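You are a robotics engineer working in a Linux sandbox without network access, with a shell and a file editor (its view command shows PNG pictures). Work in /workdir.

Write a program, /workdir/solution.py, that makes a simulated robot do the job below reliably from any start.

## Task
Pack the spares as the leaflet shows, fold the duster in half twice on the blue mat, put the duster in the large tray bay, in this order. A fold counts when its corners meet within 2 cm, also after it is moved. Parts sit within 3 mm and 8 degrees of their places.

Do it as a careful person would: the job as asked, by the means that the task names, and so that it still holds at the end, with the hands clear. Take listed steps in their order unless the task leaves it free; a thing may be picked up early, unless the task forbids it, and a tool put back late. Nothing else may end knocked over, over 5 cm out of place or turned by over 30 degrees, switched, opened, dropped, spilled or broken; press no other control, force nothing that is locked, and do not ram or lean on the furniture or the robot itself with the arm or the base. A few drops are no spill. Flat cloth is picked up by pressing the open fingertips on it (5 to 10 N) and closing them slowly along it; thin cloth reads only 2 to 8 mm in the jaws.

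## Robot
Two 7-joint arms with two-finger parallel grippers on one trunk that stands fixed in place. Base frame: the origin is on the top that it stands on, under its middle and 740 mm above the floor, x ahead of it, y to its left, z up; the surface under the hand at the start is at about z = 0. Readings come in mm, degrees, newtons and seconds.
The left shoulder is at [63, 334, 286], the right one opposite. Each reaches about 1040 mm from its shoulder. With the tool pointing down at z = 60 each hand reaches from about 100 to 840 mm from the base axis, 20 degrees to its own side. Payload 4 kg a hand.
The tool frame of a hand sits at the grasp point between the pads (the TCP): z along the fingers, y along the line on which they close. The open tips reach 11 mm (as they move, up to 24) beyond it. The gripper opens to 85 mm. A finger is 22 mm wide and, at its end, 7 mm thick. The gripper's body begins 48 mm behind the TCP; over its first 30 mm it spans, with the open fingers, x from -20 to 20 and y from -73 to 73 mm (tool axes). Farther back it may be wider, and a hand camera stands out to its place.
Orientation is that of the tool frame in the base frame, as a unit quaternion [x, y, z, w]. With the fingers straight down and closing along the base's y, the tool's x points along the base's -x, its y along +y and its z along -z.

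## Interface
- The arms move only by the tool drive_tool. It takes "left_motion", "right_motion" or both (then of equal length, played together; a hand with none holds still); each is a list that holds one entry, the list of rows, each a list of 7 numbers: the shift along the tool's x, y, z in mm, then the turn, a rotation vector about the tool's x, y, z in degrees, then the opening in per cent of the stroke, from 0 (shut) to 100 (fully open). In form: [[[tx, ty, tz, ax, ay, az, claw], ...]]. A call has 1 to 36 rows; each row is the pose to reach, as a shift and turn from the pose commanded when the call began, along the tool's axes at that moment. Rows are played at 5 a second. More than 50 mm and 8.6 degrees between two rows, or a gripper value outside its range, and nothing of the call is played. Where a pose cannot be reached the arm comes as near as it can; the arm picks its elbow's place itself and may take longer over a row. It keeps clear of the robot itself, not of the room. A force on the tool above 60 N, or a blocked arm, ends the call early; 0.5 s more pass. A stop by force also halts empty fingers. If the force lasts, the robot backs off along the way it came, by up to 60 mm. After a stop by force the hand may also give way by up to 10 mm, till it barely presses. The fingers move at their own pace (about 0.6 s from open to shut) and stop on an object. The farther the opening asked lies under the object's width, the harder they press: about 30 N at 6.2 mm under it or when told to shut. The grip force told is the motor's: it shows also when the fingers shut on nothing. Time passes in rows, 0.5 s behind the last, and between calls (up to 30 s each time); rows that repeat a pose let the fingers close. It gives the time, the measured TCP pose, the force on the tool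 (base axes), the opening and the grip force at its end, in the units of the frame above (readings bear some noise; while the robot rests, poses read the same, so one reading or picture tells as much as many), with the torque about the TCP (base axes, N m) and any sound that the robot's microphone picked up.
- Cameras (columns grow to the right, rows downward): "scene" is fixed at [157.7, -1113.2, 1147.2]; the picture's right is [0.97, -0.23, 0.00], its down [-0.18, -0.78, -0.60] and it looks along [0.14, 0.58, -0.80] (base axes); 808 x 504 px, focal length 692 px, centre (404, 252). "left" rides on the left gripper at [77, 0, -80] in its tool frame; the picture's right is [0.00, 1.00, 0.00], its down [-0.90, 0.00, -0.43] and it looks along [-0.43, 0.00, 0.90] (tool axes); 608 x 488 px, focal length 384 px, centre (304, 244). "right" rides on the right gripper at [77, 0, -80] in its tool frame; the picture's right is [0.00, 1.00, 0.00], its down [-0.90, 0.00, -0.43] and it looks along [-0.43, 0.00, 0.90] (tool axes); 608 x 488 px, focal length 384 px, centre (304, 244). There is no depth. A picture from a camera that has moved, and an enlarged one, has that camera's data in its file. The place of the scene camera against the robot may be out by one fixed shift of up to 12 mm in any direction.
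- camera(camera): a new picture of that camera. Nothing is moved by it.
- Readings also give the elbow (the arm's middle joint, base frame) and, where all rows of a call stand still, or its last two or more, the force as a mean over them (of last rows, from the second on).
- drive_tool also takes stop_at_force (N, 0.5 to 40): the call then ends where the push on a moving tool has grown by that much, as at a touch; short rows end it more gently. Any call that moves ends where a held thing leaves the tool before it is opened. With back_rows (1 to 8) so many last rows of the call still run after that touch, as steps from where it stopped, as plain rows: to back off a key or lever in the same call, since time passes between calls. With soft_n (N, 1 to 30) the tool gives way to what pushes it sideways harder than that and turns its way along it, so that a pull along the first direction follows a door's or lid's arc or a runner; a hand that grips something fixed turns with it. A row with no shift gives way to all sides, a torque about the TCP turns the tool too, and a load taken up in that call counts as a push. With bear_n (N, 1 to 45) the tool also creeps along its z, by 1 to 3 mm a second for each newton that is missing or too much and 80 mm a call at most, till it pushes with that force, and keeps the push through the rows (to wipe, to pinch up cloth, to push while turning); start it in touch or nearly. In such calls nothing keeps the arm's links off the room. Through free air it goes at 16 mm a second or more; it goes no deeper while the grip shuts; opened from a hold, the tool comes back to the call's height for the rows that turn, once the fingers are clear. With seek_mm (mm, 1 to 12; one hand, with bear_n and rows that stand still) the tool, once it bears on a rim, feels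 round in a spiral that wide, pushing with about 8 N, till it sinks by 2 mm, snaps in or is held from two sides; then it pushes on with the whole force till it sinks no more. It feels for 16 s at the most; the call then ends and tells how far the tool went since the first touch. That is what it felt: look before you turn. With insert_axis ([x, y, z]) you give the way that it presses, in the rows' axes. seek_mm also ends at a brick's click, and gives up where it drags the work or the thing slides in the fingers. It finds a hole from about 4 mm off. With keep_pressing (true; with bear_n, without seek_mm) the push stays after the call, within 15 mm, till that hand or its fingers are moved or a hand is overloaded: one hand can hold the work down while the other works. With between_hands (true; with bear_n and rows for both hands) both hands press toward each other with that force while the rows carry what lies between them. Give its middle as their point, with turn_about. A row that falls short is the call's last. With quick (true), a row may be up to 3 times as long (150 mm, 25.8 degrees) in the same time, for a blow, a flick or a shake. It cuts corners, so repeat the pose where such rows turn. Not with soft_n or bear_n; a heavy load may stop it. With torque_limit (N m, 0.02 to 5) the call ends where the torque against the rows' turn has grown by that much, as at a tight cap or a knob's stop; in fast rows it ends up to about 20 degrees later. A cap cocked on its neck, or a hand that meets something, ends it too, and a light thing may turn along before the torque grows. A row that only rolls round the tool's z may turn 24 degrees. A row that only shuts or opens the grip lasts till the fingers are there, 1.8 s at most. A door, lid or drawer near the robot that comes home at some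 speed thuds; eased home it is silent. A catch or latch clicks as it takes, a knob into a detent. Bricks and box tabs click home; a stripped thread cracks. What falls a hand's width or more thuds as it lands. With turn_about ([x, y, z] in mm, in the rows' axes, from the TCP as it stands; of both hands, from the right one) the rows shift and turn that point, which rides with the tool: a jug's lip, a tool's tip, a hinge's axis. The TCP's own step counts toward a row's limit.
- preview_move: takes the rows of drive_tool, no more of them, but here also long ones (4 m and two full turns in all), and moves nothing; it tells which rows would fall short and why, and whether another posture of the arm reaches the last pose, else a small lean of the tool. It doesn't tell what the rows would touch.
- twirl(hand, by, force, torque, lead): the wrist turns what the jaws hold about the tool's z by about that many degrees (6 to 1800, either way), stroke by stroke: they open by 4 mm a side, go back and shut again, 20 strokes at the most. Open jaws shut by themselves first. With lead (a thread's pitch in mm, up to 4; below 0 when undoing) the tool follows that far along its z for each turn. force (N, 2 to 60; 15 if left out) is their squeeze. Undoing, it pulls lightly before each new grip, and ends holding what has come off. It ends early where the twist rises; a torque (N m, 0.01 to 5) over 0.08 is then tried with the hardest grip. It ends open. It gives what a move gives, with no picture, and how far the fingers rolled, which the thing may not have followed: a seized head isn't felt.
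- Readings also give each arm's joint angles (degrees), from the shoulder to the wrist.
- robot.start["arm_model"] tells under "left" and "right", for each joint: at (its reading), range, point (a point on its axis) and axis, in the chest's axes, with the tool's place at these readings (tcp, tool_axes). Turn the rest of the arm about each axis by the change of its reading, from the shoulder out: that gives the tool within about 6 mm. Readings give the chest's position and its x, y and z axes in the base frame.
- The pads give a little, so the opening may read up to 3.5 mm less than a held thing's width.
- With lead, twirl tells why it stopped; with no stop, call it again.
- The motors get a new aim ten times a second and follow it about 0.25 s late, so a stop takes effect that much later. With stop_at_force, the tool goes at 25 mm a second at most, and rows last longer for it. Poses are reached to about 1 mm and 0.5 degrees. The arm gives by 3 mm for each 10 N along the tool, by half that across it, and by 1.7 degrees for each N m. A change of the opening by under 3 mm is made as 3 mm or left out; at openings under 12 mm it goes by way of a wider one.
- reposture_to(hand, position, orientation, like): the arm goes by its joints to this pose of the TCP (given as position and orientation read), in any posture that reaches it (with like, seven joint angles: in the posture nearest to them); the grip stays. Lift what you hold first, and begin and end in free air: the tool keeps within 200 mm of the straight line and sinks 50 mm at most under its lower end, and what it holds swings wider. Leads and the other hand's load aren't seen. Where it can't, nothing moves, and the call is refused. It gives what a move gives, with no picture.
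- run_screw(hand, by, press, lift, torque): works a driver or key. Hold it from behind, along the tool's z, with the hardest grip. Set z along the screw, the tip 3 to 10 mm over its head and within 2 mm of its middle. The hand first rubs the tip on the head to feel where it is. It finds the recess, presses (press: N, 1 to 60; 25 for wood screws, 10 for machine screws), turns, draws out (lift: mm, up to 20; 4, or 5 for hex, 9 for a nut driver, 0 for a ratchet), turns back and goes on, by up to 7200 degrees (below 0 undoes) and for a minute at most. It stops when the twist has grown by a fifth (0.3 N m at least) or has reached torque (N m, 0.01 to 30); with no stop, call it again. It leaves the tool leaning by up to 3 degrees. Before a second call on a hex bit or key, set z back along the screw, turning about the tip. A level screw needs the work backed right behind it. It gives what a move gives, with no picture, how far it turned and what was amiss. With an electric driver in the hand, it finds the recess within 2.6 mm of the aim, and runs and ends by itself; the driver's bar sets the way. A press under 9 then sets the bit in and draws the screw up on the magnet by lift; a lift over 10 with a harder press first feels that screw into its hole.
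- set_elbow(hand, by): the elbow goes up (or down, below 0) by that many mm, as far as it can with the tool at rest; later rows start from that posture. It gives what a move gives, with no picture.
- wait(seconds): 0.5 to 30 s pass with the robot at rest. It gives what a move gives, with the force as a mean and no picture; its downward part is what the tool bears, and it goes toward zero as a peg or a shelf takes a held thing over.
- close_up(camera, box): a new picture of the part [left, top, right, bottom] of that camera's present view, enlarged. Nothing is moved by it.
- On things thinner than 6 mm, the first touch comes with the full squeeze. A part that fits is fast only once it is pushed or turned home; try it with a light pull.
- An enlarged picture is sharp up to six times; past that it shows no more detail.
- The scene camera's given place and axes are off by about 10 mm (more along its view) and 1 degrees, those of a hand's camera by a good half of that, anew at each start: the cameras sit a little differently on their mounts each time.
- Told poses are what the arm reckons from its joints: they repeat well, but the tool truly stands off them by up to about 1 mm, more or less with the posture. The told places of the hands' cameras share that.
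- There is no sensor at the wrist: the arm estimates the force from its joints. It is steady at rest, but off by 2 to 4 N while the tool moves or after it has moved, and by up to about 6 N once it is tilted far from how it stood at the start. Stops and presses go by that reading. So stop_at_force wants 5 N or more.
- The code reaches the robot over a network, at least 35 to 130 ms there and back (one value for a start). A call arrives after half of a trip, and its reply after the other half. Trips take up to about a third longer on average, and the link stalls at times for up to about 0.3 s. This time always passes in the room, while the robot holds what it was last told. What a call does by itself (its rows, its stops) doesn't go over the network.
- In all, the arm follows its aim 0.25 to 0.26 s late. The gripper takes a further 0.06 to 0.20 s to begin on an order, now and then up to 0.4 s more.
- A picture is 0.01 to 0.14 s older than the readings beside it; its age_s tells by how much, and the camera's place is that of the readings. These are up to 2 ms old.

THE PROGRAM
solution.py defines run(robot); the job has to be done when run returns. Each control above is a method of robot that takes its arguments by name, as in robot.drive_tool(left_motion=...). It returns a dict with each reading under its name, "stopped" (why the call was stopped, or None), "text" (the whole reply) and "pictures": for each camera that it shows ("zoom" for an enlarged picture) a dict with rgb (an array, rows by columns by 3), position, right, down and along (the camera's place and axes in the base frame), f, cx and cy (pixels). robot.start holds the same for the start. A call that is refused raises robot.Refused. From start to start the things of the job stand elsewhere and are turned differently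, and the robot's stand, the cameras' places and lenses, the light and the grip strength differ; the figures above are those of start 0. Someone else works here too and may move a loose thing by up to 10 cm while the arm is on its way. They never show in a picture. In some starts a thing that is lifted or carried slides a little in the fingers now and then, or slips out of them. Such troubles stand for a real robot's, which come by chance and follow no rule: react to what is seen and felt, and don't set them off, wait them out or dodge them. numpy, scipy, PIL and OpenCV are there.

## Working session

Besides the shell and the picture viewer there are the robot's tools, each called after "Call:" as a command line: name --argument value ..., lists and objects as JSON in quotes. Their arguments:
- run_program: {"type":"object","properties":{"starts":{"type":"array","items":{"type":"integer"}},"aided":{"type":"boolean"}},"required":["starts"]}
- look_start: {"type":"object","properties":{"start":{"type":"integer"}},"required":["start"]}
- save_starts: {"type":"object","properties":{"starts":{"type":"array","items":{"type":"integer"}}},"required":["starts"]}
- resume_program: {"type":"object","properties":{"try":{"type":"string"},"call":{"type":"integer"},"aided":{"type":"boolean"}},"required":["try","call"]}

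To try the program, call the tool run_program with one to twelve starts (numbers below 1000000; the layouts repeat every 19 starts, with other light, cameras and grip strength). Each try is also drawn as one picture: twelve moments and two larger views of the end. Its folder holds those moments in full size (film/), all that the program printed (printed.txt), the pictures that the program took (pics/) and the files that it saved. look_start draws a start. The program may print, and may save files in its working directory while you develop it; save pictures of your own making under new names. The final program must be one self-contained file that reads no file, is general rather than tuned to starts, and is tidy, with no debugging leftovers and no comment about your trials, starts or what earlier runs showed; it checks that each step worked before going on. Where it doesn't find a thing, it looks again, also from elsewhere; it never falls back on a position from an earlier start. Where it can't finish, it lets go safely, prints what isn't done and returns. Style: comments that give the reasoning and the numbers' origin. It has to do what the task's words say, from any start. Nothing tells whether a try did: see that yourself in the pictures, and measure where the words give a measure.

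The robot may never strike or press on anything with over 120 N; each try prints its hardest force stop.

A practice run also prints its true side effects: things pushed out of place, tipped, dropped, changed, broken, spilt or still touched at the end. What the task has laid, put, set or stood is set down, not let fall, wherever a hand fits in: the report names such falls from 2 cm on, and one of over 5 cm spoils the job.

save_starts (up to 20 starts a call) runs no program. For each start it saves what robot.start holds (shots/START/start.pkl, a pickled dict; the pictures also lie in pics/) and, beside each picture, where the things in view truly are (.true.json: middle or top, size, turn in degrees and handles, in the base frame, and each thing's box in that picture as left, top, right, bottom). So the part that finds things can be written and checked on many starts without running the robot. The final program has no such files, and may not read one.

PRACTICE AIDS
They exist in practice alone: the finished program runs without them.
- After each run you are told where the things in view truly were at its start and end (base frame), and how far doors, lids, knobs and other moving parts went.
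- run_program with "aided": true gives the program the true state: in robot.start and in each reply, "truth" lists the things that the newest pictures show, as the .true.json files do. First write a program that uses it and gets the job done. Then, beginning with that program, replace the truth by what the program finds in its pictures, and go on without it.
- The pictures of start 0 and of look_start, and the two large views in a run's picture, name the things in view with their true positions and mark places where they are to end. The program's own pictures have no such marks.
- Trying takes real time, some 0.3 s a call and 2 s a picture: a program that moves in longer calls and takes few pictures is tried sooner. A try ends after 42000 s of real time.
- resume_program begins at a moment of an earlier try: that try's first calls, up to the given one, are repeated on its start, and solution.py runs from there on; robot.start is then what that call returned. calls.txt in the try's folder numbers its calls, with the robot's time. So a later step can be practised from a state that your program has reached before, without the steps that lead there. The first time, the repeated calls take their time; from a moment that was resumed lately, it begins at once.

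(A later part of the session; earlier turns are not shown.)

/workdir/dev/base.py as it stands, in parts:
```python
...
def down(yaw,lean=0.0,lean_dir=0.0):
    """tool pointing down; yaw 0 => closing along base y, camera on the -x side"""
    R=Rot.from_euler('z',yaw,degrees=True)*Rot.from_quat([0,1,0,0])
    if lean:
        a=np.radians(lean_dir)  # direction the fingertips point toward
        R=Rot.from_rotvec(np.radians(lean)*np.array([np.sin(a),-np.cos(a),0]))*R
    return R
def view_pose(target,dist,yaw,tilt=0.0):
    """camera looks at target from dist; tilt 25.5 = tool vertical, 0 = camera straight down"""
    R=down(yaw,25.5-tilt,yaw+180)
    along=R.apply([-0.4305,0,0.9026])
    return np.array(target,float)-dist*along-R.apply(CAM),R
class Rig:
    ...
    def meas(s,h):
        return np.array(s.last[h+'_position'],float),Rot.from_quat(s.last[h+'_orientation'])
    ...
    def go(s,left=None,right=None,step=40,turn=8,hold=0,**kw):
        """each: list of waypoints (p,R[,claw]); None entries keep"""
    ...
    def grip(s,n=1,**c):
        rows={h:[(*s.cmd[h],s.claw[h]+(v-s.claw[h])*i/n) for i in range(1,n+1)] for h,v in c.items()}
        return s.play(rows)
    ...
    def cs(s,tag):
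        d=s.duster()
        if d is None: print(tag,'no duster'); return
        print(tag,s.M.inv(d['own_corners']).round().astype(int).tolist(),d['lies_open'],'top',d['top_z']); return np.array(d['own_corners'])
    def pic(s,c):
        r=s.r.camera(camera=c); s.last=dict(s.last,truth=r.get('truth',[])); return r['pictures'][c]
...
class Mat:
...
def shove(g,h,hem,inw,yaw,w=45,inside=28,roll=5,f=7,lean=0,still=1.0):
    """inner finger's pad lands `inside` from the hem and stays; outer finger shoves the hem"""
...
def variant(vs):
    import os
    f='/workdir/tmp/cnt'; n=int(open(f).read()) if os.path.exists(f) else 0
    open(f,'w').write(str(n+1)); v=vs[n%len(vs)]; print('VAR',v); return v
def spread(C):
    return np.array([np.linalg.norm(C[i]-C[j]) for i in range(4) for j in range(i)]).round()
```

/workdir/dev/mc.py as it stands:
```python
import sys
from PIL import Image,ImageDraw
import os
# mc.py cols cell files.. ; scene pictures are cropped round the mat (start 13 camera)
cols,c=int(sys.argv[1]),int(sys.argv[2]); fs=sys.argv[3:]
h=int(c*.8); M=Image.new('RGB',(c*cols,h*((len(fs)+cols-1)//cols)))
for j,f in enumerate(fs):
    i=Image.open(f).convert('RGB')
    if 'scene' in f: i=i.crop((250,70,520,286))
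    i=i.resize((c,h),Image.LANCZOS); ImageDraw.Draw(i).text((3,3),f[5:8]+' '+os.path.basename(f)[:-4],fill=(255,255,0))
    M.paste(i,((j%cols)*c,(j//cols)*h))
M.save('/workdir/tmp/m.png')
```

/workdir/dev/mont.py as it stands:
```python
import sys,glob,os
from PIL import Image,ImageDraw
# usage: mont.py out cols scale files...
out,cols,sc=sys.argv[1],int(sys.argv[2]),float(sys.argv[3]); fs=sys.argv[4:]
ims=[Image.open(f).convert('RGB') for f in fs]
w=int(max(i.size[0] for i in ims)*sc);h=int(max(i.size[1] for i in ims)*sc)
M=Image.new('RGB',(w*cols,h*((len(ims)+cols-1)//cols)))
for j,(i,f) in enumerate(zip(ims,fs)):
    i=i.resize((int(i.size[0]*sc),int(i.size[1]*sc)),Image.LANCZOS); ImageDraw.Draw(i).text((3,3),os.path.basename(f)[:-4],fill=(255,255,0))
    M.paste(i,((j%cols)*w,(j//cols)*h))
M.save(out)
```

Call:
resume_program --try "019_start13" --call 146 --aided true

```text
start 13: the program ran to its end; ended at 332 s after 14 calls; force stops 0; side effects: none; picture: runs/029_start13/film.png
truly, at the start (base frame, mm): spares tray middle [354.0, -403.0, 12.0], turned -45.0 degrees; red wire nozzle middle [559.0, -437.0, 23.0], turned -19.0 degrees; yellow wire nozzle middle [373.0, -596.0, 23.0], turned -33.0 degrees; green wire nozzle middle [507.0, -633.0, 23.0], turned -28.0 degrees; spare sensor middle [578.0, -351.0, 23.0], turned -45.0 degrees; oil dropper middle [514.0, -552.0, 37.0], turned -20.0 degrees; grease pot middle [398.0, -645.0, 16.0], turned -48.0 degrees; test wire spool middle [493.0, -475.0, 17.0], turned -36.0 degrees; fuse pack middle [449.0, -601.0, 16.0], turned -58.0 degrees; duster middle [148.0, -157.0, 23.0], its own corners [[51.0, -182.0, 16.0], [137.0, -205.0, 5.0], [158.0, -205.0, 18.0], [185.0, -83.0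, 4.0]], 24% lying open; blue mat top [124.0, -166.0, 3.0], turned -45.0 degrees; large tray bay top [309.0, -448.0, 4.0], turned -45.0 degrees; leaflet middle [603.0, -146.0, 133.0], turned -39.0 degrees
truly, at the end (base frame, mm): spares tray middle [354.0, -403.0, 12.0], turned -45.0 degrees; red wire nozzle middle [559.0, -437.0, 23.0], turned -19.0 degrees; yellow wire nozzle middle [373.0, -596.0, 23.0], turned -33.0 degrees; green wire nozzle middle [507.0, -633.0, 23.0], turned -28.0 degrees; spare sensor middle [578.0, -351.0, 23.0], turned -45.0 degrees; oil dropper middle [514.0, -552.0, 37.0], turned -20.0 degrees; grease pot middle [398.0, -645.0, 16.0], turned -48.0 degrees; test wire spool middle [493.0, -475.0, 17.0], turned -36.0 degrees; fuse pack middle [449.0, -601.0, 16.0], turned -58.0 degrees; duster middle [261.0, -199.0, 8.0], its own corners [[343.0, -197.0, 7.0], [354.0, -208.0, 10.0], [361.0, -210.0, 5.0], [339.0, -201.0, 8.0]], 27% lying open; blue mat top [124.0, -166.0, 3.0], turned -45.0 degrees; large tray bay top [309.0, -448.0, 4.0], turned -45.0 degrees; leaflet middle [603.0, -146.0, 133.0], turned -39.0 degrees
VAR (46, 35, 7, 25)
start [[176, 134, 10], [-96, 137, 15], [-97, 138, 20], [168, 125, 11]] 0.5 top 23.0
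zt27.3 z27.8 F4.9 w6.8 dt3.2
pinched [[176, 134, 10], [-90, 127, 25], [-88, 133, 30], [168, 125, 11]] 0.47 top 30.0
placed [[177, 133, 9], [141, 124, 44], [144, 128, 50], [177, 128, 9]] 0.24 top 50.0
 | r [156, 79, 38] F[2.6, -1.9, 1.9] w6.4
open [[177, 133, 9], [135, 125, 48], [140, 133, 51], [177, 127, 9]] 0.24 top 51.0
swept [[177, 133, 7], [192, 133, 10], [199, 136, 5], [177, 127, 8]] 0.27 top 21.0
end [[177, 133, 7], [192, 133, 10], [199, 136, 5], [177, 127, 8]] 0.27 top 21.0
[16. 22.  9.  6. 17. 24.]
```

```bash
cd /workdir; python3 dev/mc.py 3 360 $(ls runs/028_start13/pics/*.png | tail -3) $(ls runs/029_start13/pics/*.png | tail -3); tail -1 runs/028_start13/calls.txt
```

```text
160 332.5 s camera
```

View /workdir/tmp/m.png

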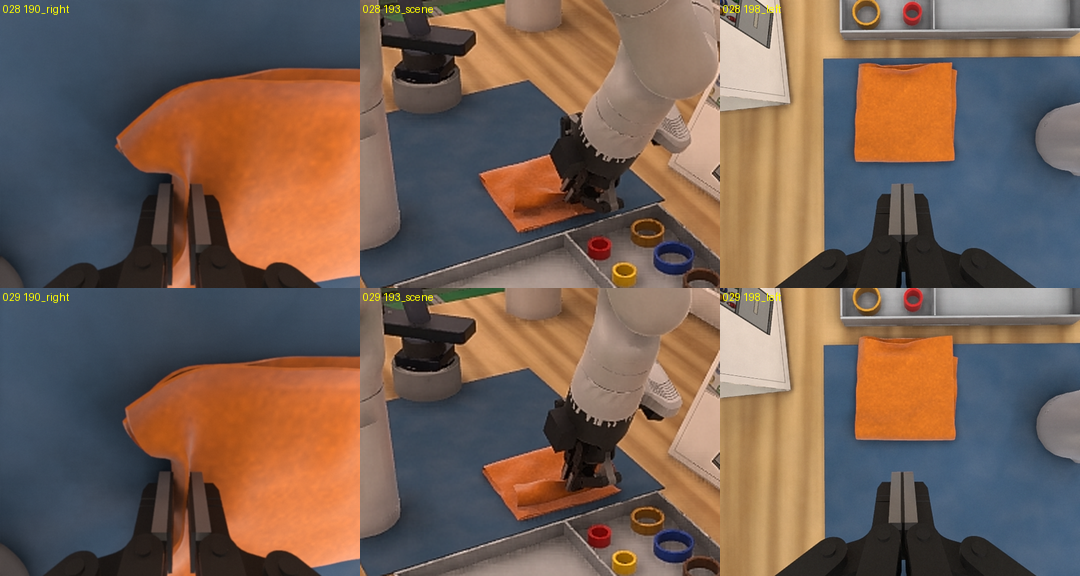

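```bash
cd /workdir
rm -f tmp/cnt; cat > solution.py <<'E'
import sys; sys.path.insert(0,'/workdir/dev')
from base import *
def run(robot):
    w,ins,roll=variant([(50,40,9),(46,32,11)])
    g=Rig(robot); M=g.M=Mat((124,-166)); R=down(225)
    g.pic('left'); C=g.cs('start')
    u0=40; vc=72
    g.go(left=(M(-150,350,350),down(135)))
    g.go(right=(M(u0+20,vc,150),R,w/.85))
    print(shove(g,'right',M(u0,vc),U,225,w=w,inside=ins,roll=roll,lean=5)); g.cs('pinched'); g.pic('right')
    R=down(225,5,225)
    g.go(right=[(M(80,vc,70),R),(M(130,vc,130),R),(M(150,vc,200),R)],step=15); print(spread(g.cs('hang'))); g.pic('scene')
    Rb=down(45)
    g.go(right=[(M(260,20,200),down(135)),(M(300,-69,200),down(45,10,135)),(M(245,-69,190),down(45,10,135))],step=20); print(spread(g.cs('over')))
    for u,z in [(250,150),(275,125),(320,90),(360,55),(395,38)]:
        g.go(right=(M(u,-69,z),down(45,10*max(0,(330-u)/80),135)),step=12); g.cs(f'u{u}')
    g.pic('scene')
    g.grip(3,right=30/.85); g.cs('open')
    g.go(right=(g.cmd['right'][0]+[0,0,80],None),step=10)
    g.go(right=(*view_pose(M(330,-69),300,90,0),0)); g.pic('right'); print(spread(g.cs('end')))
E
```

```text
(no output)
```

Call:
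resume_program --try "028_start13" --call 160 --aided true

```text
start 13: the program ran to its end; ended at 369 s after 20 calls; force stops 0; side effects: none; picture: runs/030_start13/film.png
truly, at the start (base frame, mm): spares tray middle [354.0, -403.0, 12.0], turned -45.0 degrees; red wire nozzle middle [559.0, -437.0, 23.0], turned -19.0 degrees; yellow wire nozzle middle [373.0, -596.0, 23.0], turned -33.0 degrees; green wire nozzle middle [507.0, -633.0, 23.0], turned -28.0 degrees; spare sensor middle [578.0, -351.0, 23.0], turned -45.0 degrees; oil dropper middle [514.0, -552.0, 37.0], turned -20.0 degrees; grease pot middle [398.0, -645.0, 16.0], turned -48.0 degrees; test wire spool middle [493.0, -475.0, 17.0], turned -36.0 degrees; fuse pack middle [449.0, -601.0, 16.0], turned -58.0 degrees; duster middle [148.0, -157.0, 23.0], its own corners [[51.0, -182.0, 16.0], [137.0, -205.0, 5.0], [158.0, -205.0, 18.0], [185.0, -83.0, 4.0]], 24% lying open; blue mat top [124.0, -166.0, 3.0], turned -45.0 degrees; large tray bay top [309.0, -448.0, 4.0], turned -45.0 degrees; leaflet middle [603.0, -146.0, 133.0], turned -39.0 degrees
truly, at the end (base frame, mm): spares tray middle [354.0, -403.0, 12.0], turned -45.0 degrees; red wire nozzle middle [559.0, -437.0, 23.0], turned -19.0 degrees; yellow wire nozzle middle [373.0, -596.0, 23.0], turned -33.0 degrees; green wire nozzle middle [507.0, -633.0, 23.0], turned -28.0 degrees; spare sensor middle [578.0, -351.0, 23.0], turned -45.0 degrees; oil dropper middle [514.0, -552.0, 37.0], turned -20.0 degrees; grease pot middle [398.0, -645.0, 16.0], turned -48.0 degrees; test wire spool middle [493.0, -475.0, 17.0], turned -36.0 degrees; fuse pack middle [449.0, -601.0, 16.0], turned -58.0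 degrees; duster middle [324.0, -461.0, 10.0], its own corners [[227.0, -468.0, 11.0], [245.0, -459.0, 18.0], [241.0, -456.0, 12.0], [235.0, -442.0, 9.0]], 28% lying open; blue mat top [124.0, -166.0, 3.0], turned -45.0 degrees; large tray bay top [309.0, -448.0, 4.0], turned -45.0 degrees; leaflet middle [603.0, -146.0, 133.0], turned -39.0 degrees
VAR (50, 40, 9)
start [[176, 134, 9], [173, 136, 12], [178, 136, 9], [175, 129, 10]] 0.27 top 25.0
zt29.3 z29.8 F5.6 w11.2 dt4.0
pinched [[180, 136, 7], [175, 138, 11], [182, 139, 7], [179, 131, 8]] 0.24 top 30.0
hang [[136, 137, 50], [158, 124, 71], [154, 126, 57], [144, 127, 54]] 0.08 top 197.0
[33. 23. 15. 14. 22. 11.]
over [[253, -140, 41], [225, -120, 64], [229, -122, 54], [236, -120, 37]] 0.1 top 188.0
[41. 33. 11. 26. 29. 18.]
u250 [[269, -138, 5], [235, -121, 24], [240, -123, 13], [244, -119, 5]] 0.1 top 148.0
u275 [[259, -141, 9], [230, -119, 6], [247, -121, 6], [239, -120, 5]] 0.13 top 123.0
u320 [[256, -141, 11], [235, -119, 12], [235, -122, 5], [238, -119, 7]] 0.19 top 88.0
u360 [[267, -142, 11], [265, -122, 20], [263, -123, 10], [252, -118, 11]] 0.24 top 53.0
u395 [[285, -141, 11], [293, -120, 19], [288, -122, 11], [273, -116, 10]] 0.26 top 36.0
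open [[286, -141, 11], [293, -122, 18], [288, -122, 12], [274, -117, 9]] 0.28 top 32.0
end [[286, -141, 11], [293, -122, 18], [288, -122, 12], [274, -117, 9]] 0.28 top 28.0
[21. 18.  8. 27. 22. 16.]
```

Call:
resume_program --try "028_start13" --call 160 --aided true

```text
start 13: the program ran to its end; ended at 368 s after 20 calls; force stops 0; side effects: none; picture: runs/031_start13/film.png
truly, at the start (base frame, mm): spares tray middle [354.0, -403.0, 12.0], turned -45.0 degrees; red wire nozzle middle [559.0, -437.0, 23.0], turned -19.0 degrees; yellow wire nozzle middle [373.0, -596.0, 23.0], turned -33.0 degrees; green wire nozzle middle [507.0, -633.0, 23.0], turned -28.0 degrees; spare sensor middle [578.0, -351.0, 23.0], turned -45.0 degrees; oil dropper middle [514.0, -552.0, 37.0], turned -20.0 degrees; grease pot middle [398.0, -645.0, 16.0], turned -48.0 degrees; test wire spool middle [493.0, -475.0, 17.0], turned -36.0 degrees; fuse pack middle [449.0, -601.0, 16.0], turned -58.0 degrees; duster middle [148.0, -157.0, 23.0], its own corners [[51.0, -182.0, 16.0], [137.0, -205.0, 5.0], [158.0, -205.0, 18.0], [185.0, -83.0, 4.0]], 24% lying open; blue mat top [124.0, -166.0, 3.0], turned -45.0 degrees; large tray bay top [309.0, -448.0, 4.0], turned -45.0 degrees; leaflet middle [603.0, -146.0, 133.0], turned -39.0 degrees
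truly, at the end (base frame, mm): spares tray middle [354.0, -403.0, 12.0], turned -45.0 degrees; red wire nozzle middle [559.0, -437.0, 23.0], turned -19.0 degrees; yellow wire nozzle middle [373.0, -596.0, 23.0], turned -33.0 degrees; green wire nozzle middle [507.0, -633.0, 23.0], turned -28.0 degrees; spare sensor middle [578.0, -351.0, 23.0], turned -45.0 degrees; oil dropper middle [514.0, -552.0, 37.0], turned -20.0 degrees; grease pot middle [398.0, -645.0, 16.0], turned -48.0 degrees; test wire spool middle [493.0, -475.0, 17.0], turned -36.0 degrees; fuse pack middle [449.0, -601.0, 16.0], turned -58.0 degrees; duster middle [325.0, -460.0, 9.0], its own corners [[226.0, -453.0, 10.0], [245.0, -458.0, 21.0], [241.0, -457.0, 18.0], [237.0, -453.0, 15.0]], 27% lying open; blue mat top [124.0, -166.0, 3.0], turned -45.0 degrees; large tray bay top [309.0, -448.0, 4.0], turned -45.0 degrees; leaflet middle [603.0, -146.0, 133.0], turned -39.0 degrees
VAR (46, 32, 11)
start [[176, 134, 9], [173, 136, 12], [178, 136, 9], [175, 129, 10]] 0.27 top 25.0
zt30.4 z34.2 F9.6 w6.0 dt3.3
pinched [[177, 134, 8], [172, 135, 13], [178, 136, 9], [175, 129, 9]] 0.24 top 33.0
hang [[139, 131, 41], [162, 122, 65], [161, 122, 57], [146, 122, 46]] 0.07 top 192.0
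[34. 28.  8. 12. 25. 18.]
over [[240, -145, 39], [226, -132, 65], [228, -132, 56], [235, -131, 41]] 0.08 top 184.0
[32. 24.  9. 15. 26. 17.]
u250 [[233, -136, 5], [232, -130, 25], [235, -132, 16], [236, -123, 5]] 0.08 top 144.0
u275 [[227, -121, 6], [228, -128, 8], [229, -129, 5], [231, -117, 5]] 0.11 top 119.0
u320 [[237, -131, 15], [243, -131, 16], [241, -134, 11], [240, -122, 13]] 0.17 top 83.0
u360 [[256, -141, 10], [269, -130, 21], [266, -134, 18], [264, -133, 17]] 0.22 top 48.0
u395 [[275, -131, 10], [293, -120, 22], [289, -122, 18], [284, -124, 16]] 0.25 top 32.0
open [[275, -131, 10], [292, -121, 21], [288, -123, 18], [283, -123, 15]] 0.26 top 27.0
end [[275, -131, 10], [292, -121, 21], [288, -123, 18], [283, -123, 15]] 0.27 top 27.0
[23. 17.  5. 12. 11.  6.]
```

```bash
cd /workdir; sed -i "s/i.crop((250,70,520,286))/i.crop((250,110,570,400))/" dev/mc.py; python3 dev/mc.py 4 360 $(ls runs/030_start13/pics/*.png | tail -4) $(ls runs/031_start13/pics/*.png | tail -4)
```

```text
(no output)
```

View /workdir/tmp/m.png

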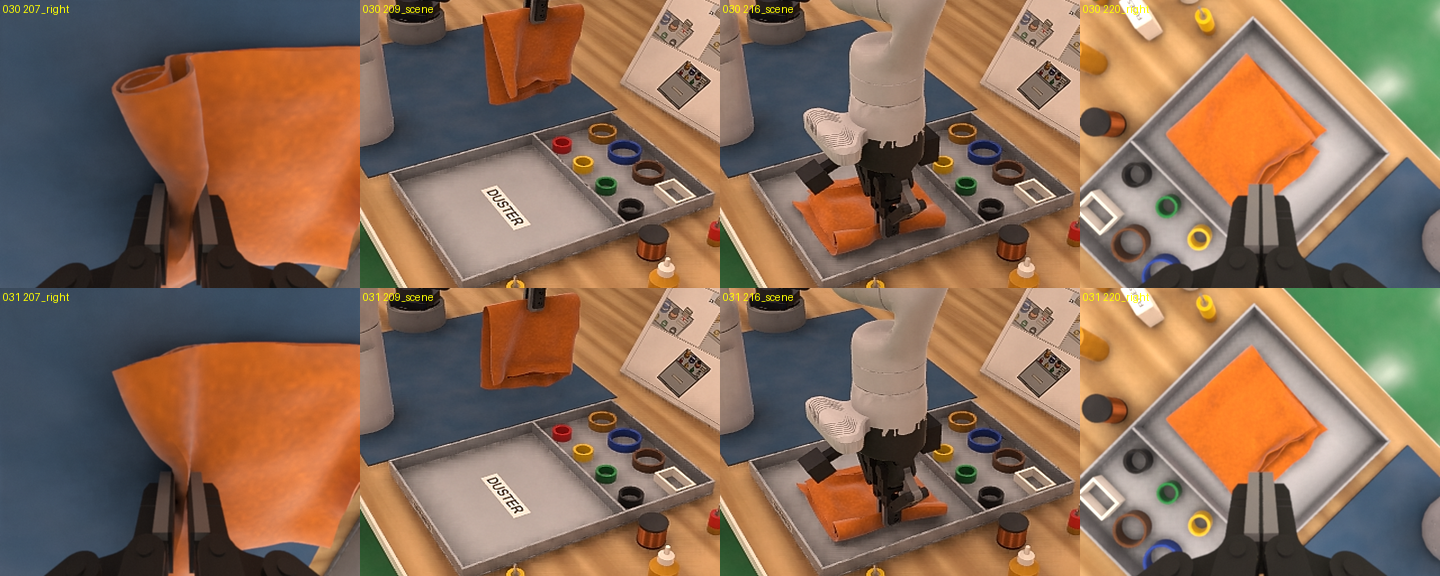

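```bash
cd /workdir
rm -f tmp/cnt; cat > solution.py <<'E'
import sys; sys.path.insert(0,'/workdir/dev')
from base import *
def run(robot):
    mode,at,w,ins,roll=variant([('hem',135,50,38,9),('hem',110,46,32,11),('fold',72,42,26,11)])
    g=Rig(robot); M=g.M=Mat((124,-166)); R=down(225)
    g.pic('left'); C=g.cs('start')
    g.go(left=(M(-150,350,350),down(135)))
    if mode=='hem':
        R=down(135)
        g.go(right=(M(at,120,150),R,w/.85))
        print(shove(g,'right',M(at,137),-V,135,w=w,inside=ins,roll=roll)); print(spread(g.cs('pinched'))); g.pic('right')
        g.go(right=[(M(at,100,70),R),(M(at,70,130),R),(M(at,70,200),R)],step=15); print(spread(g.cs('hang'))); g.pic('scene')
        g.go(right=[(M(260,20,200),down(90))],step=20)
    else:
        g.go(right=(M(60,at,150),R,w/.85))
        print(shove(g,'right',M(40,at),U,225,w=w,inside=ins,roll=roll,lean=5)); g.cs('pinched'); g.pic('right')
        R=down(225,5,225)
        g.go(right=[(M(80,at,70),R),(M(130,at,130),R),(M(150,at,200),R)],step=15); print(spread(g.cs('hang'))); g.pic('scene')
        g.go(right=[(M(260,20,200),down(135))],step=20)
    g.go(right=[(M(300,-69,200),down(45,10,135)),(M(245,-69,190),down(45,10,135))],step=20)
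    for u,z,l in [(250,150,10),(275,125,7),(320,90,0),(360,55,0 if mode=='hem' else -10),(390,35,0 if mode=='hem' else -25)]:
        g.go(right=(M(u,-69,z),down(45,l,135)),step=12)
    g.cs('laid'); g.pic('scene')
    g.grip(3,right=30/.85)
    g.go(right=(g.cmd['right'][0]+[0,0,80],None),step=10)
    g.go(right=(*view_pose(M(330,-69),300,135,0),0)); g.pic('right'); print(spread(g.cs('end')))
E
```

```text
(no output)
```

Call:
resume_program --try "028_start13" --call 160 --aided true

```text
start 13: the program ran to its end; ended at 369 s after 21 calls; force stops 0; side effects: none; picture: runs/032_start13/film.png
truly, at the start (base frame, mm): spares tray middle [354.0, -403.0, 12.0], turned -45.0 degrees; red wire nozzle middle [559.0, -437.0, 23.0], turned -19.0 degrees; yellow wire nozzle middle [373.0, -596.0, 23.0], turned -33.0 degrees; green wire nozzle middle [507.0, -633.0, 23.0], turned -28.0 degrees; spare sensor middle [578.0, -351.0, 23.0], turned -45.0 degrees; oil dropper middle [514.0, -552.0, 37.0], turned -20.0 degrees; grease pot middle [398.0, -645.0, 16.0], turned -48.0 degrees; test wire spool middle [493.0, -475.0, 17.0], turned -36.0 degrees; fuse pack middle [449.0, -601.0, 16.0], turned -58.0 degrees; duster middle [148.0, -157.0, 23.0], its own corners [[51.0, -182.0, 16.0], [137.0, -205.0, 5.0], [158.0, -205.0, 18.0], [185.0, -83.0, 4.0]], 24% lying open; blue mat top [124.0, -166.0, 3.0], turned -45.0 degrees; large tray bay top [309.0, -448.0, 4.0], turned -45.0 degrees; leaflet middle [603.0, -146.0, 133.0], turned -39.0 degrees
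truly, at the end (base frame, mm): spares tray middle [354.0, -403.0, 12.0], turned -45.0 degrees; red wire nozzle middle [559.0, -437.0, 23.0], turned -19.0 degrees; yellow wire nozzle middle [373.0, -596.0, 23.0], turned -33.0 degrees; green wire nozzle middle [507.0, -633.0, 23.0], turned -28.0 degrees; spare sensor middle [578.0, -351.0, 23.0], turned -45.0 degrees; oil dropper middle [514.0, -552.0, 37.0], turned -20.0 degrees; grease pot middle [398.0, -645.0, 16.0], turned -48.0 degrees; test wire spool middle [493.0, -475.0, 17.0], turned -36.0 degrees; fuse pack middle [449.0, -601.0, 16.0], turned -58.0 degrees; duster middle [333.0, -451.0, 10.0], its own corners [[344.0, -532.0, 11.0], [349.0, -534.0, 8.0], [344.0, -539.0, 6.0], [342.0, -533.0, 12.0]], 26% lying open; blue mat top [124.0, -166.0, 3.0], turned -45.0 degrees; large tray bay top [309.0, -448.0, 4.0], turned -45.0 degrees; leaflet middle [603.0, -146.0, 133.0], turned -39.0 degrees
VAR ('hem', 135, 50, 38, 9)
start [[176, 134, 9], [173, 136, 12], [178, 136, 9], [175, 129, 10]] 0.27 top 25.0
zt28.0 z29.7 F7.2 w7.2 dt3.4
pinched [[167, 109, 16], [167, 113, 20], [171, 112, 21], [168, 107, 17]] 0.22 top 32.0
[6. 7. 5. 2. 7. 6.]
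hang [[167, 71, 186], [167, 76, 190], [171, 76, 190], [169, 69, 188]] 0.11 top 202.0
[7. 8. 4. 4. 8. 8.]
laid [[392, -100, 23], [395, -102, 26], [394, -108, 25], [390, -103, 25]] 0.23 top 38.0
  STOP None ['row 12 (row 12: joint 4 at its end (1 is at the shoulder); short by 9.0 mm and 7.0 degrees']
  OFF right 9.7 [ 289.5 -428.9  189.1] [ 283.8 -423.3  194.6]
end [[414, -103, 11], [419, -101, 8], [419, -108, 6], [414, -105, 12]] 0.26 top 24.0
[6. 9. 7. 2. 8. 9.]
```

Call:
resume_program --try "028_start13" --call 160 --aided true

```text
start 13: the program ran to its end; ended at 369 s after 21 calls; force stops 0; side effects: none; picture: runs/033_start13/film.png
truly, at the start (base frame, mm): spares tray middle [354.0, -403.0, 12.0], turned -45.0 degrees; red wire nozzle middle [559.0, -437.0, 23.0], turned -19.0 degrees; yellow wire nozzle middle [373.0, -596.0, 23.0], turned -33.0 degrees; green wire nozzle middle [507.0, -633.0, 23.0], turned -28.0 degrees; spare sensor middle [578.0, -351.0, 23.0], turned -45.0 degrees; oil dropper middle [514.0, -552.0, 37.0], turned -20.0 degrees; grease pot middle [398.0, -645.0, 16.0], turned -48.0 degrees; test wire spool middle [493.0, -475.0, 17.0], turned -36.0 degrees; fuse pack middle [449.0, -601.0, 16.0], turned -58.0 degrees; duster middle [148.0, -157.0, 23.0], its own corners [[51.0, -182.0, 16.0], [137.0, -205.0, 5.0], [158.0, -205.0, 18.0], [185.0, -83.0, 4.0]], 24% lying open; blue mat top [124.0, -166.0, 3.0], turned -45.0 degrees; large tray bay top [309.0, -448.0, 4.0], turned -45.0 degrees; leaflet middle [603.0, -146.0, 133.0], turned -39.0 degrees
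truly, at the end (base frame, mm): spares tray middle [354.0, -403.0, 12.0], turned -45.0 degrees; red wire nozzle middle [559.0, -437.0, 23.0], turned -19.0 degrees; yellow wire nozzle middle [373.0, -596.0, 23.0], turned -33.0 degrees; green wire nozzle middle [507.0, -633.0, 23.0], turned -28.0 degrees; spare sensor middle [578.0, -351.0, 23.0], turned -45.0 degrees; oil dropper middle [514.0, -552.0, 37.0], turned -20.0 degrees; grease pot middle [398.0, -645.0, 16.0], turned -48.0 degrees; test wire spool middle [493.0, -475.0, 17.0], turned -36.0 degrees; fuse pack middle [449.0, -601.0, 16.0], turned -58.0 degrees; duster middle [310.0, -461.0, 10.0], its own corners [[314.0, -546.0, 10.0], [327.0, -545.0, 7.0], [322.0, -551.0, 5.0], [314.0, -546.0, 11.0]], 26% lying open; blue mat top [124.0, -166.0, 3.0], turned -45.0 degrees; large tray bay top [309.0, -448.0, 4.0], turned -45.0 degrees; leaflet middle [603.0, -146.0, 133.0], turned -39.0 degrees
VAR ('hem', 110, 46, 32, 11)
start [[176, 134, 9], [173, 136, 12], [178, 136, 9], [175, 129, 10]] 0.27 top 25.0
zt29.7 z30.1 F7.1 w6.8 dt3.3
pinched [[169, 128, 21], [163, 129, 28], [170, 129, 29], [168, 125, 20]] 0.24 top 38.0
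[ 9.  8.  7.  3. 10. 10.]
hang [[169, 83, 185], [166, 76, 195], [174, 72, 193], [168, 81, 186]] 0.11 top 204.0
[13. 14.  9.  2. 11. 13.]
laid [[403, -132, 20], [397, -122, 39], [402, -127, 40], [404, -129, 24]] 0.23 top 44.0
  STOP None ['row 12 (row 12: joint 4 at its end (1 is at the shoulder); short by 5.0 mm and 4.0 degrees']
end [[403, -134, 10], [412, -124, 7], [412, -132, 5], [403, -134, 11]] 0.26 top 26.0
[13. 11.  8.  1. 14. 11.]
```

Call:
resume_program --try "028_start13" --call 160 --aided true

```text
start 13: the program ran to its end; ended at 369 s after 21 calls; force stops 0; side effects: none; picture: runs/034_start13/film.png
truly, at the start (base frame, mm): spares tray middle [354.0, -403.0, 12.0], turned -45.0 degrees; red wire nozzle middle [559.0, -437.0, 23.0], turned -19.0 degrees; yellow wire nozzle middle [373.0, -596.0, 23.0], turned -33.0 degrees; green wire nozzle middle [507.0, -633.0, 23.0], turned -28.0 degrees; spare sensor middle [578.0, -351.0, 23.0], turned -45.0 degrees; oil dropper middle [514.0, -552.0, 37.0], turned -20.0 degrees; grease pot middle [398.0, -645.0, 16.0], turned -48.0 degrees; test wire spool middle [493.0, -475.0, 17.0], turned -36.0 degrees; fuse pack middle [449.0, -601.0, 16.0], turned -58.0 degrees; duster middle [148.0, -157.0, 23.0], its own corners [[51.0, -182.0, 16.0], [137.0, -205.0, 5.0], [158.0, -205.0, 18.0], [185.0, -83.0, 4.0]], 24% lying open; blue mat top [124.0, -166.0, 3.0], turned -45.0 degrees; large tray bay top [309.0, -448.0, 4.0], turned -45.0 degrees; leaflet middle [603.0, -146.0, 133.0], turned -39.0 degrees
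truly, at the end (base frame, mm): spares tray middle [354.0, -403.0, 12.0], turned -45.0 degrees; red wire nozzle middle [559.0, -437.0, 23.0], turned -19.0 degrees; yellow wire nozzle middle [373.0, -596.0, 23.0], turned -33.0 degrees; green wire nozzle middle [507.0, -633.0, 23.0], turned -28.0 degrees; spare sensor middle [578.0, -351.0, 23.0], turned -45.0 degrees; oil dropper middle [514.0, -552.0, 37.0], turned -20.0 degrees; grease pot middle [398.0, -645.0, 16.0], turned -48.0 degrees; test wire spool middle [493.0, -475.0, 17.0], turned -36.0 degrees; fuse pack middle [449.0, -601.0, 16.0], turned -58.0 degrees; duster middle [316.0, -457.0, 10.0], its own corners [[230.0, -458.0, 10.0], [226.0, -451.0, 16.0], [224.0, -450.0, 11.0], [246.0, -437.0, 5.0]], 25% lying open; blue mat top [124.0, -166.0, 3.0], turned -45.0 degrees; large tray bay top [309.0, -448.0, 4.0], turned -45.0 degrees; leaflet middle [603.0, -146.0, 133.0], turned -39.0 degrees
VAR ('fold', 72, 42, 26, 11)
start [[176, 134, 9], [173, 136, 12], [178, 136, 9], [175, 129, 10]] 0.27 top 25.0
zt30.6 z30.4 F5.0 w5.6 dt3.1
pinched [[176, 134, 9], [165, 137, 10], [174, 136, 7], [175, 129, 10]] 0.23 top 36.0
hang [[136, 119, 35], [158, 127, 67], [155, 125, 59], [146, 110, 49]] 0.1 top 191.0
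[40. 31.  9. 20. 28. 20.]
  STOP None ['row 3 (row 3: joint 4 at its end (1 is at the shoulder); short by 7.0 mm and 3.0 degrees)']
  OFF right 17.2 [ 341.6 -480.5   45.4] [ 351.  -490.6   35. ]
laid [[282, -132, 9], [276, -130, 16], [273, -132, 11], [278, -105, 6]] 0.23 top 35.0
  OFF right 9.6 [ 348.2 -487.4  124.7] [ 341.6 -480.5  125.4]
  OFF right 14.1 [ 290.6 -429.4  205.4] [ 283.8 -423.3  194.6]
end [[281, -132, 10], [274, -129, 16], [272, -130, 11], [278, -105, 5]] 0.25 top 28.0
[10. 10.  5. 27. 27. 26.]
```

```bash
cd /workdir; python3 dev/mc.py 4 330 $(for r in 032 033 034; do ls runs/${r}_start13/pics/*.png | tail -4; done)
```

```text
(no output)
```

View /workdir/tmp/m.png

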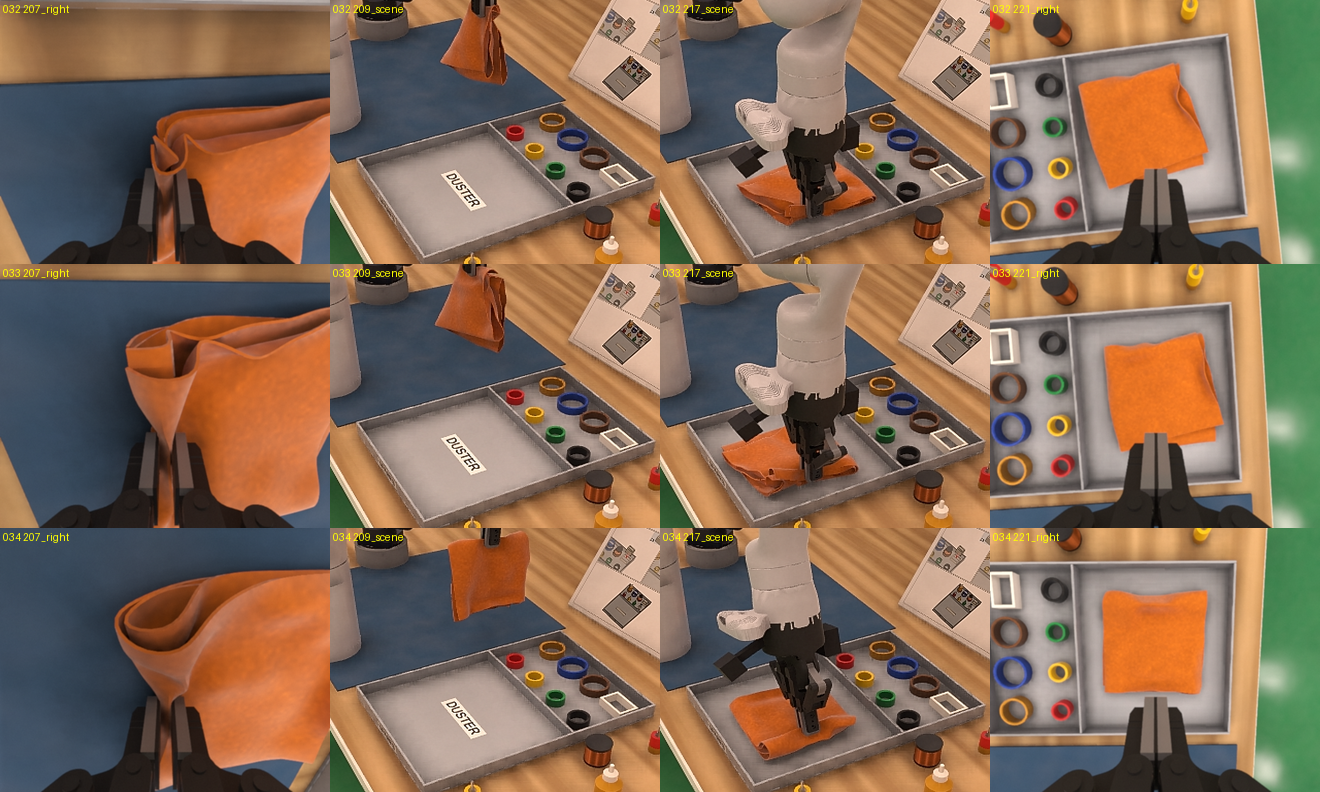

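```bash
cd /workdir
python3 dev/mont.py tmp/m.png 4 0.62 $(for i in 0 1 2 3 4 5 6 7 8 9 10 11; do echo shots/$i/pics/000_right.png; done)
python3 - <<'E'
import json,numpy as np,pickle
for s in range(19):
    d=json.load(open(f'/workdir/shots/{s}/pics/000_scene.true.json')); d=d if isinstance(d,list) else d['things']
    T={t['name']:t for t in d}; tr=np.array(T['spares tray']['centre'][:2])
    U=np.array([.7071,-.7071]);V=np.array([.7071,.7071])
    P={n:t for n,t in T.items() if n not in('spares tray','duster','blue mat','large tray bay','leaflet')}
    xy=np.array([t['centre'][:2] for t in P.values()]); r=np.array([t['size'][0]/2 for t in P.values()])
    D=np.linalg.norm(xy[:,None]-xy,axis=2)-r[:,None]-r+np.eye(len(r))*999
    uv=(xy-tr)@np.c_[U,V]
    st=pickle.load(open(f'/workdir/shots/{s}/start.pkl','rb'))
    print(s,len(P),'gap',D.min().round(),'u',(uv[:,0]-r).min().round(),uv[:,0].max().round(),'v',uv[:,1].min().round(),uv[:,1].max().round(),'yaw',[P[n]['yaw'] for n in('grease pot','fuse pack') if n in P],'L',np.round(st['left_position']),'R',np.round(st['right_position']),'f',round(st['pictures']['right']['f']), 'leaf',T['leaflet']['centre'][:2],T['leaflet']['yaw'])
E
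```

```text
0 8 gap 22.0 u 137.0 285.0 v -86.0 212.0 yaw [-14.0, -34.0] L [538. -76. 322.] R [ 487. -518.  273.] f 384 leaf [567.0, -94.0] -63.0
1 8 gap 35.0 u 144.0 267.0 v -156.0 163.0 yaw [-67.0, -25.0] L [544.  -7. 277.] R [ 392. -560.  351.] f 384 leaf [586.0, -112.0] -34.0
2 8 gap 23.0 u 150.0 279.0 v -148.0 129.0 yaw [-54.0, -10.0] L [376.  -4. 257.] R [ 352. -544.  325.] f 384 leaf [563.0, -163.0] -52.0
3 8 gap 27.0 u 140.0 269.0 v -152.0 160.0 yaw [-15.0, -56.0] L [454. -77. 351.] R [ 438. -605.  324.] f 384 leaf [614.0, -139.0] -54.0
4 8 gap 27.0 u 133.0 265.0 v -131.0 148.0 yaw [-18.0, -40.0] L [453. -78. 322.] R [ 424. -590.  310.] f 384 leaf [580.0, -166.0] -54.0
5 8 gap 32.0 u 130.0 252.0 v -168.0 174.0 yaw [-34.0, -11.0] L [377. -20. 344.] R [ 460. -538.  314.] f 384 leaf [588.0, -138.0] -33.0
6 8 gap 21.0 u 132.0 286.0 v -144.0 175.0 yaw [-46.0, -69.0] L [543. -31. 313.] R [ 381. -548.  338.] f 384 leaf [606.0, -135.0] -55.0
7 8 gap 27.0 u 86.0 268.0 v -171.0 210.0 yaw [-64.0, -58.0] L [375. -36. 340.] R [ 386. -505.  327.] f 384 leaf [614.0, -134.0] -49.0
8 8 gap 22.0 u 147.0 279.0 v -138.0 122.0 yaw [-74.0, -45.0] L [373. -48. 253.] R [ 446. -606.  266.] f 384 leaf [577.0, -136.0] -48.0
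9 8 gap 18.0 u 145.0 267.0 v -183.0 128.0 yaw [-84.0, -55.0] L [543. -26. 320.] R [ 469. -589.  275.] f 384 leaf [575.0, -81.0] -63.0
10 8 gap 21.0 u 155.0 281.0 v -151.0 95.0 yaw [-32.0, -40.0] L [542. -42. 299.] R [ 445. -532.  291.] f 384 leaf [590.0, -187.0] -44.0
11 8 gap 36.0 u 142.0 274.0 v -144.0 213.0 yaw [-66.0, -38.0] L [375. -23. 256.] R [ 397. -486.  333.] f 384 leaf [603.0, -113.0] -47.0
12 8 gap 36.0 u 141.0 267.0 v -165.0 151.0 yaw [-52.0, -64.0] L [540. -67. 288.] R [ 417. -469.  272.] f 384 leaf [591.0, -110.0] -61.0
13 8 gap 28.0 u 111.0 271.0 v -140.0 195.0 yaw [-48.0, -58.0] L [376. -20. 242.] R [ 390. -489.  303.] f 384 leaf [603.0, -146.0] -39.0
14 8 gap 15.0 u 150.0 279.0 v -161.0 182.0 yaw [-54.0, -59.0] L [375. -41. 244.] R [ 503. -559.  246.] f 384 leaf [593.0, -137.0] -58.0
15 8 gap 26.0 u 160.0 274.0 v -137.0 186.0 yaw [-62.0, -26.0] L [542. -43. 282.] R [ 379. -492.  333.] f 384 leaf [580.0, -145.0] -46.0
16 8 gap 30.0 u 137.0 269.0 v -155.0 216.0 yaw [-32.0, -61.0] L [376. -18. 267.] R [ 507. -555.  283.] f 384 leaf [603.0, -126.0] -52.0
17 8 gap 24.0 u 139.0 277.0 v -148.0 148.0 yaw [-78.0, -75.0] L [374. -38. 340.] R [ 439. -564.  284.] f 384 leaf [577.0, -175.0] -51.0
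18 8 gap 33.0 u 137.0 276.0 v -119.0 161.0 yaw [-74.0, -23.0] L [543.  -8. 313.] R [ 429. -618.  277.] f 384 leaf [594.0, -119.0] -36.0
```

View /workdir/tmp/m.png

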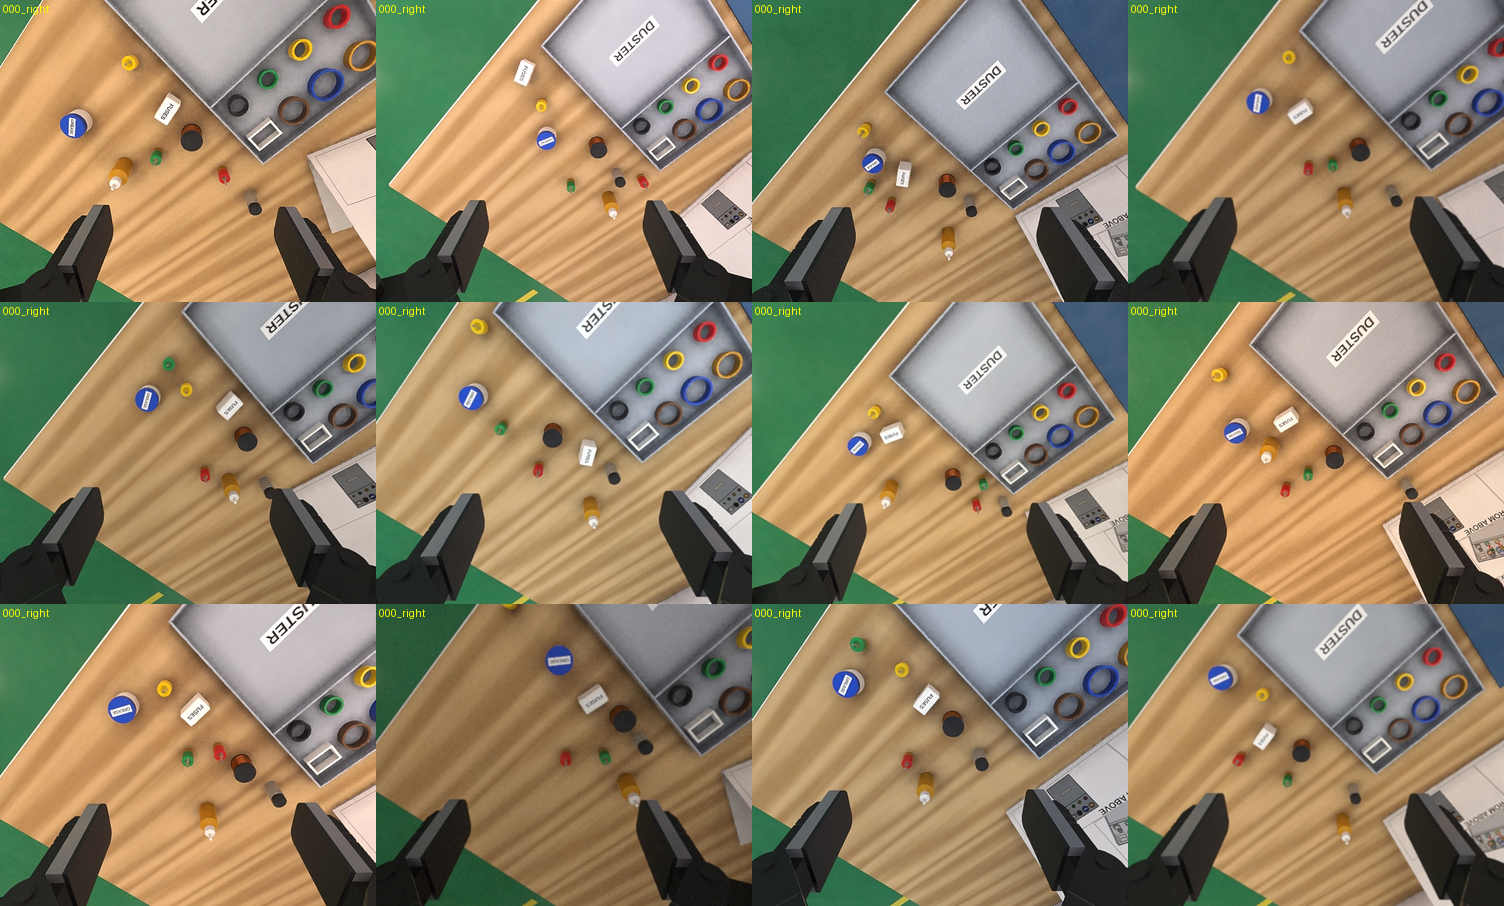

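```bash
cd /workdir; cat > solution.py <<'E'
import sys; sys.path.insert(0,'/workdir/dev')
from base import *
def run(robot):
    import glob
    T={t['name']:t for t in robot.start['truth']}
    g=Rig(robot); tc=T['spares tray']['centre']; M=g.M=Mat(tc[:2]); out=[]
    def snap(tag,cam='right'):
        p=g.pic(cam); out.append((tag,cam,p,g.meas(cam),g.last['truth']))
    l=g.cmd['left'][0]
    g.go(left=[((l[0],l[1],380),None),((300,150,400),down(90))])
    g.go(right=[((*g.cmd['right'][0][:2],350),None,0),(*view_pose(M(120,0),450,135,10),0)]); snap('survey')
    for t in out[-1][4]: T[t['name']]=t
    for yaw,z in [(45,170),(135,170),(225,170),(225,300),(135,300)]:
        g.go(right=(M(0,100,z),down(yaw))); snap(f'ring{yaw}_{z}')
    for n in ['oil dropper','grease pot','test wire spool','fuse pack','spare sensor','green wire nozzle','yellow wire nozzle','red wire nozzle']:
        if n not in T: continue
        c=T[n]['centre']
        g.go(right=((c[0],c[1],160),down(90),70)); snap(n)
    g.go(right=[((c[0],c[1],300),down(90),70),(M(150,-100,300),down(90))])
    for tgt,d,yaw,tl in [(M(-30,100,18),350,135,35),(M(-30,100,18),350,45,10),(M(-250,40),450,135,0)]:
        g.go(left=(*view_pose(tgt,d,yaw,tl),0)); snap('L','left')
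    pickle.dump((T,[(a,b,c,(d[0],d[1].as_quat()),e) for a,b,c,d,e in out]),open('data.pkl','wb'))
E
```

```text
(no output)
```

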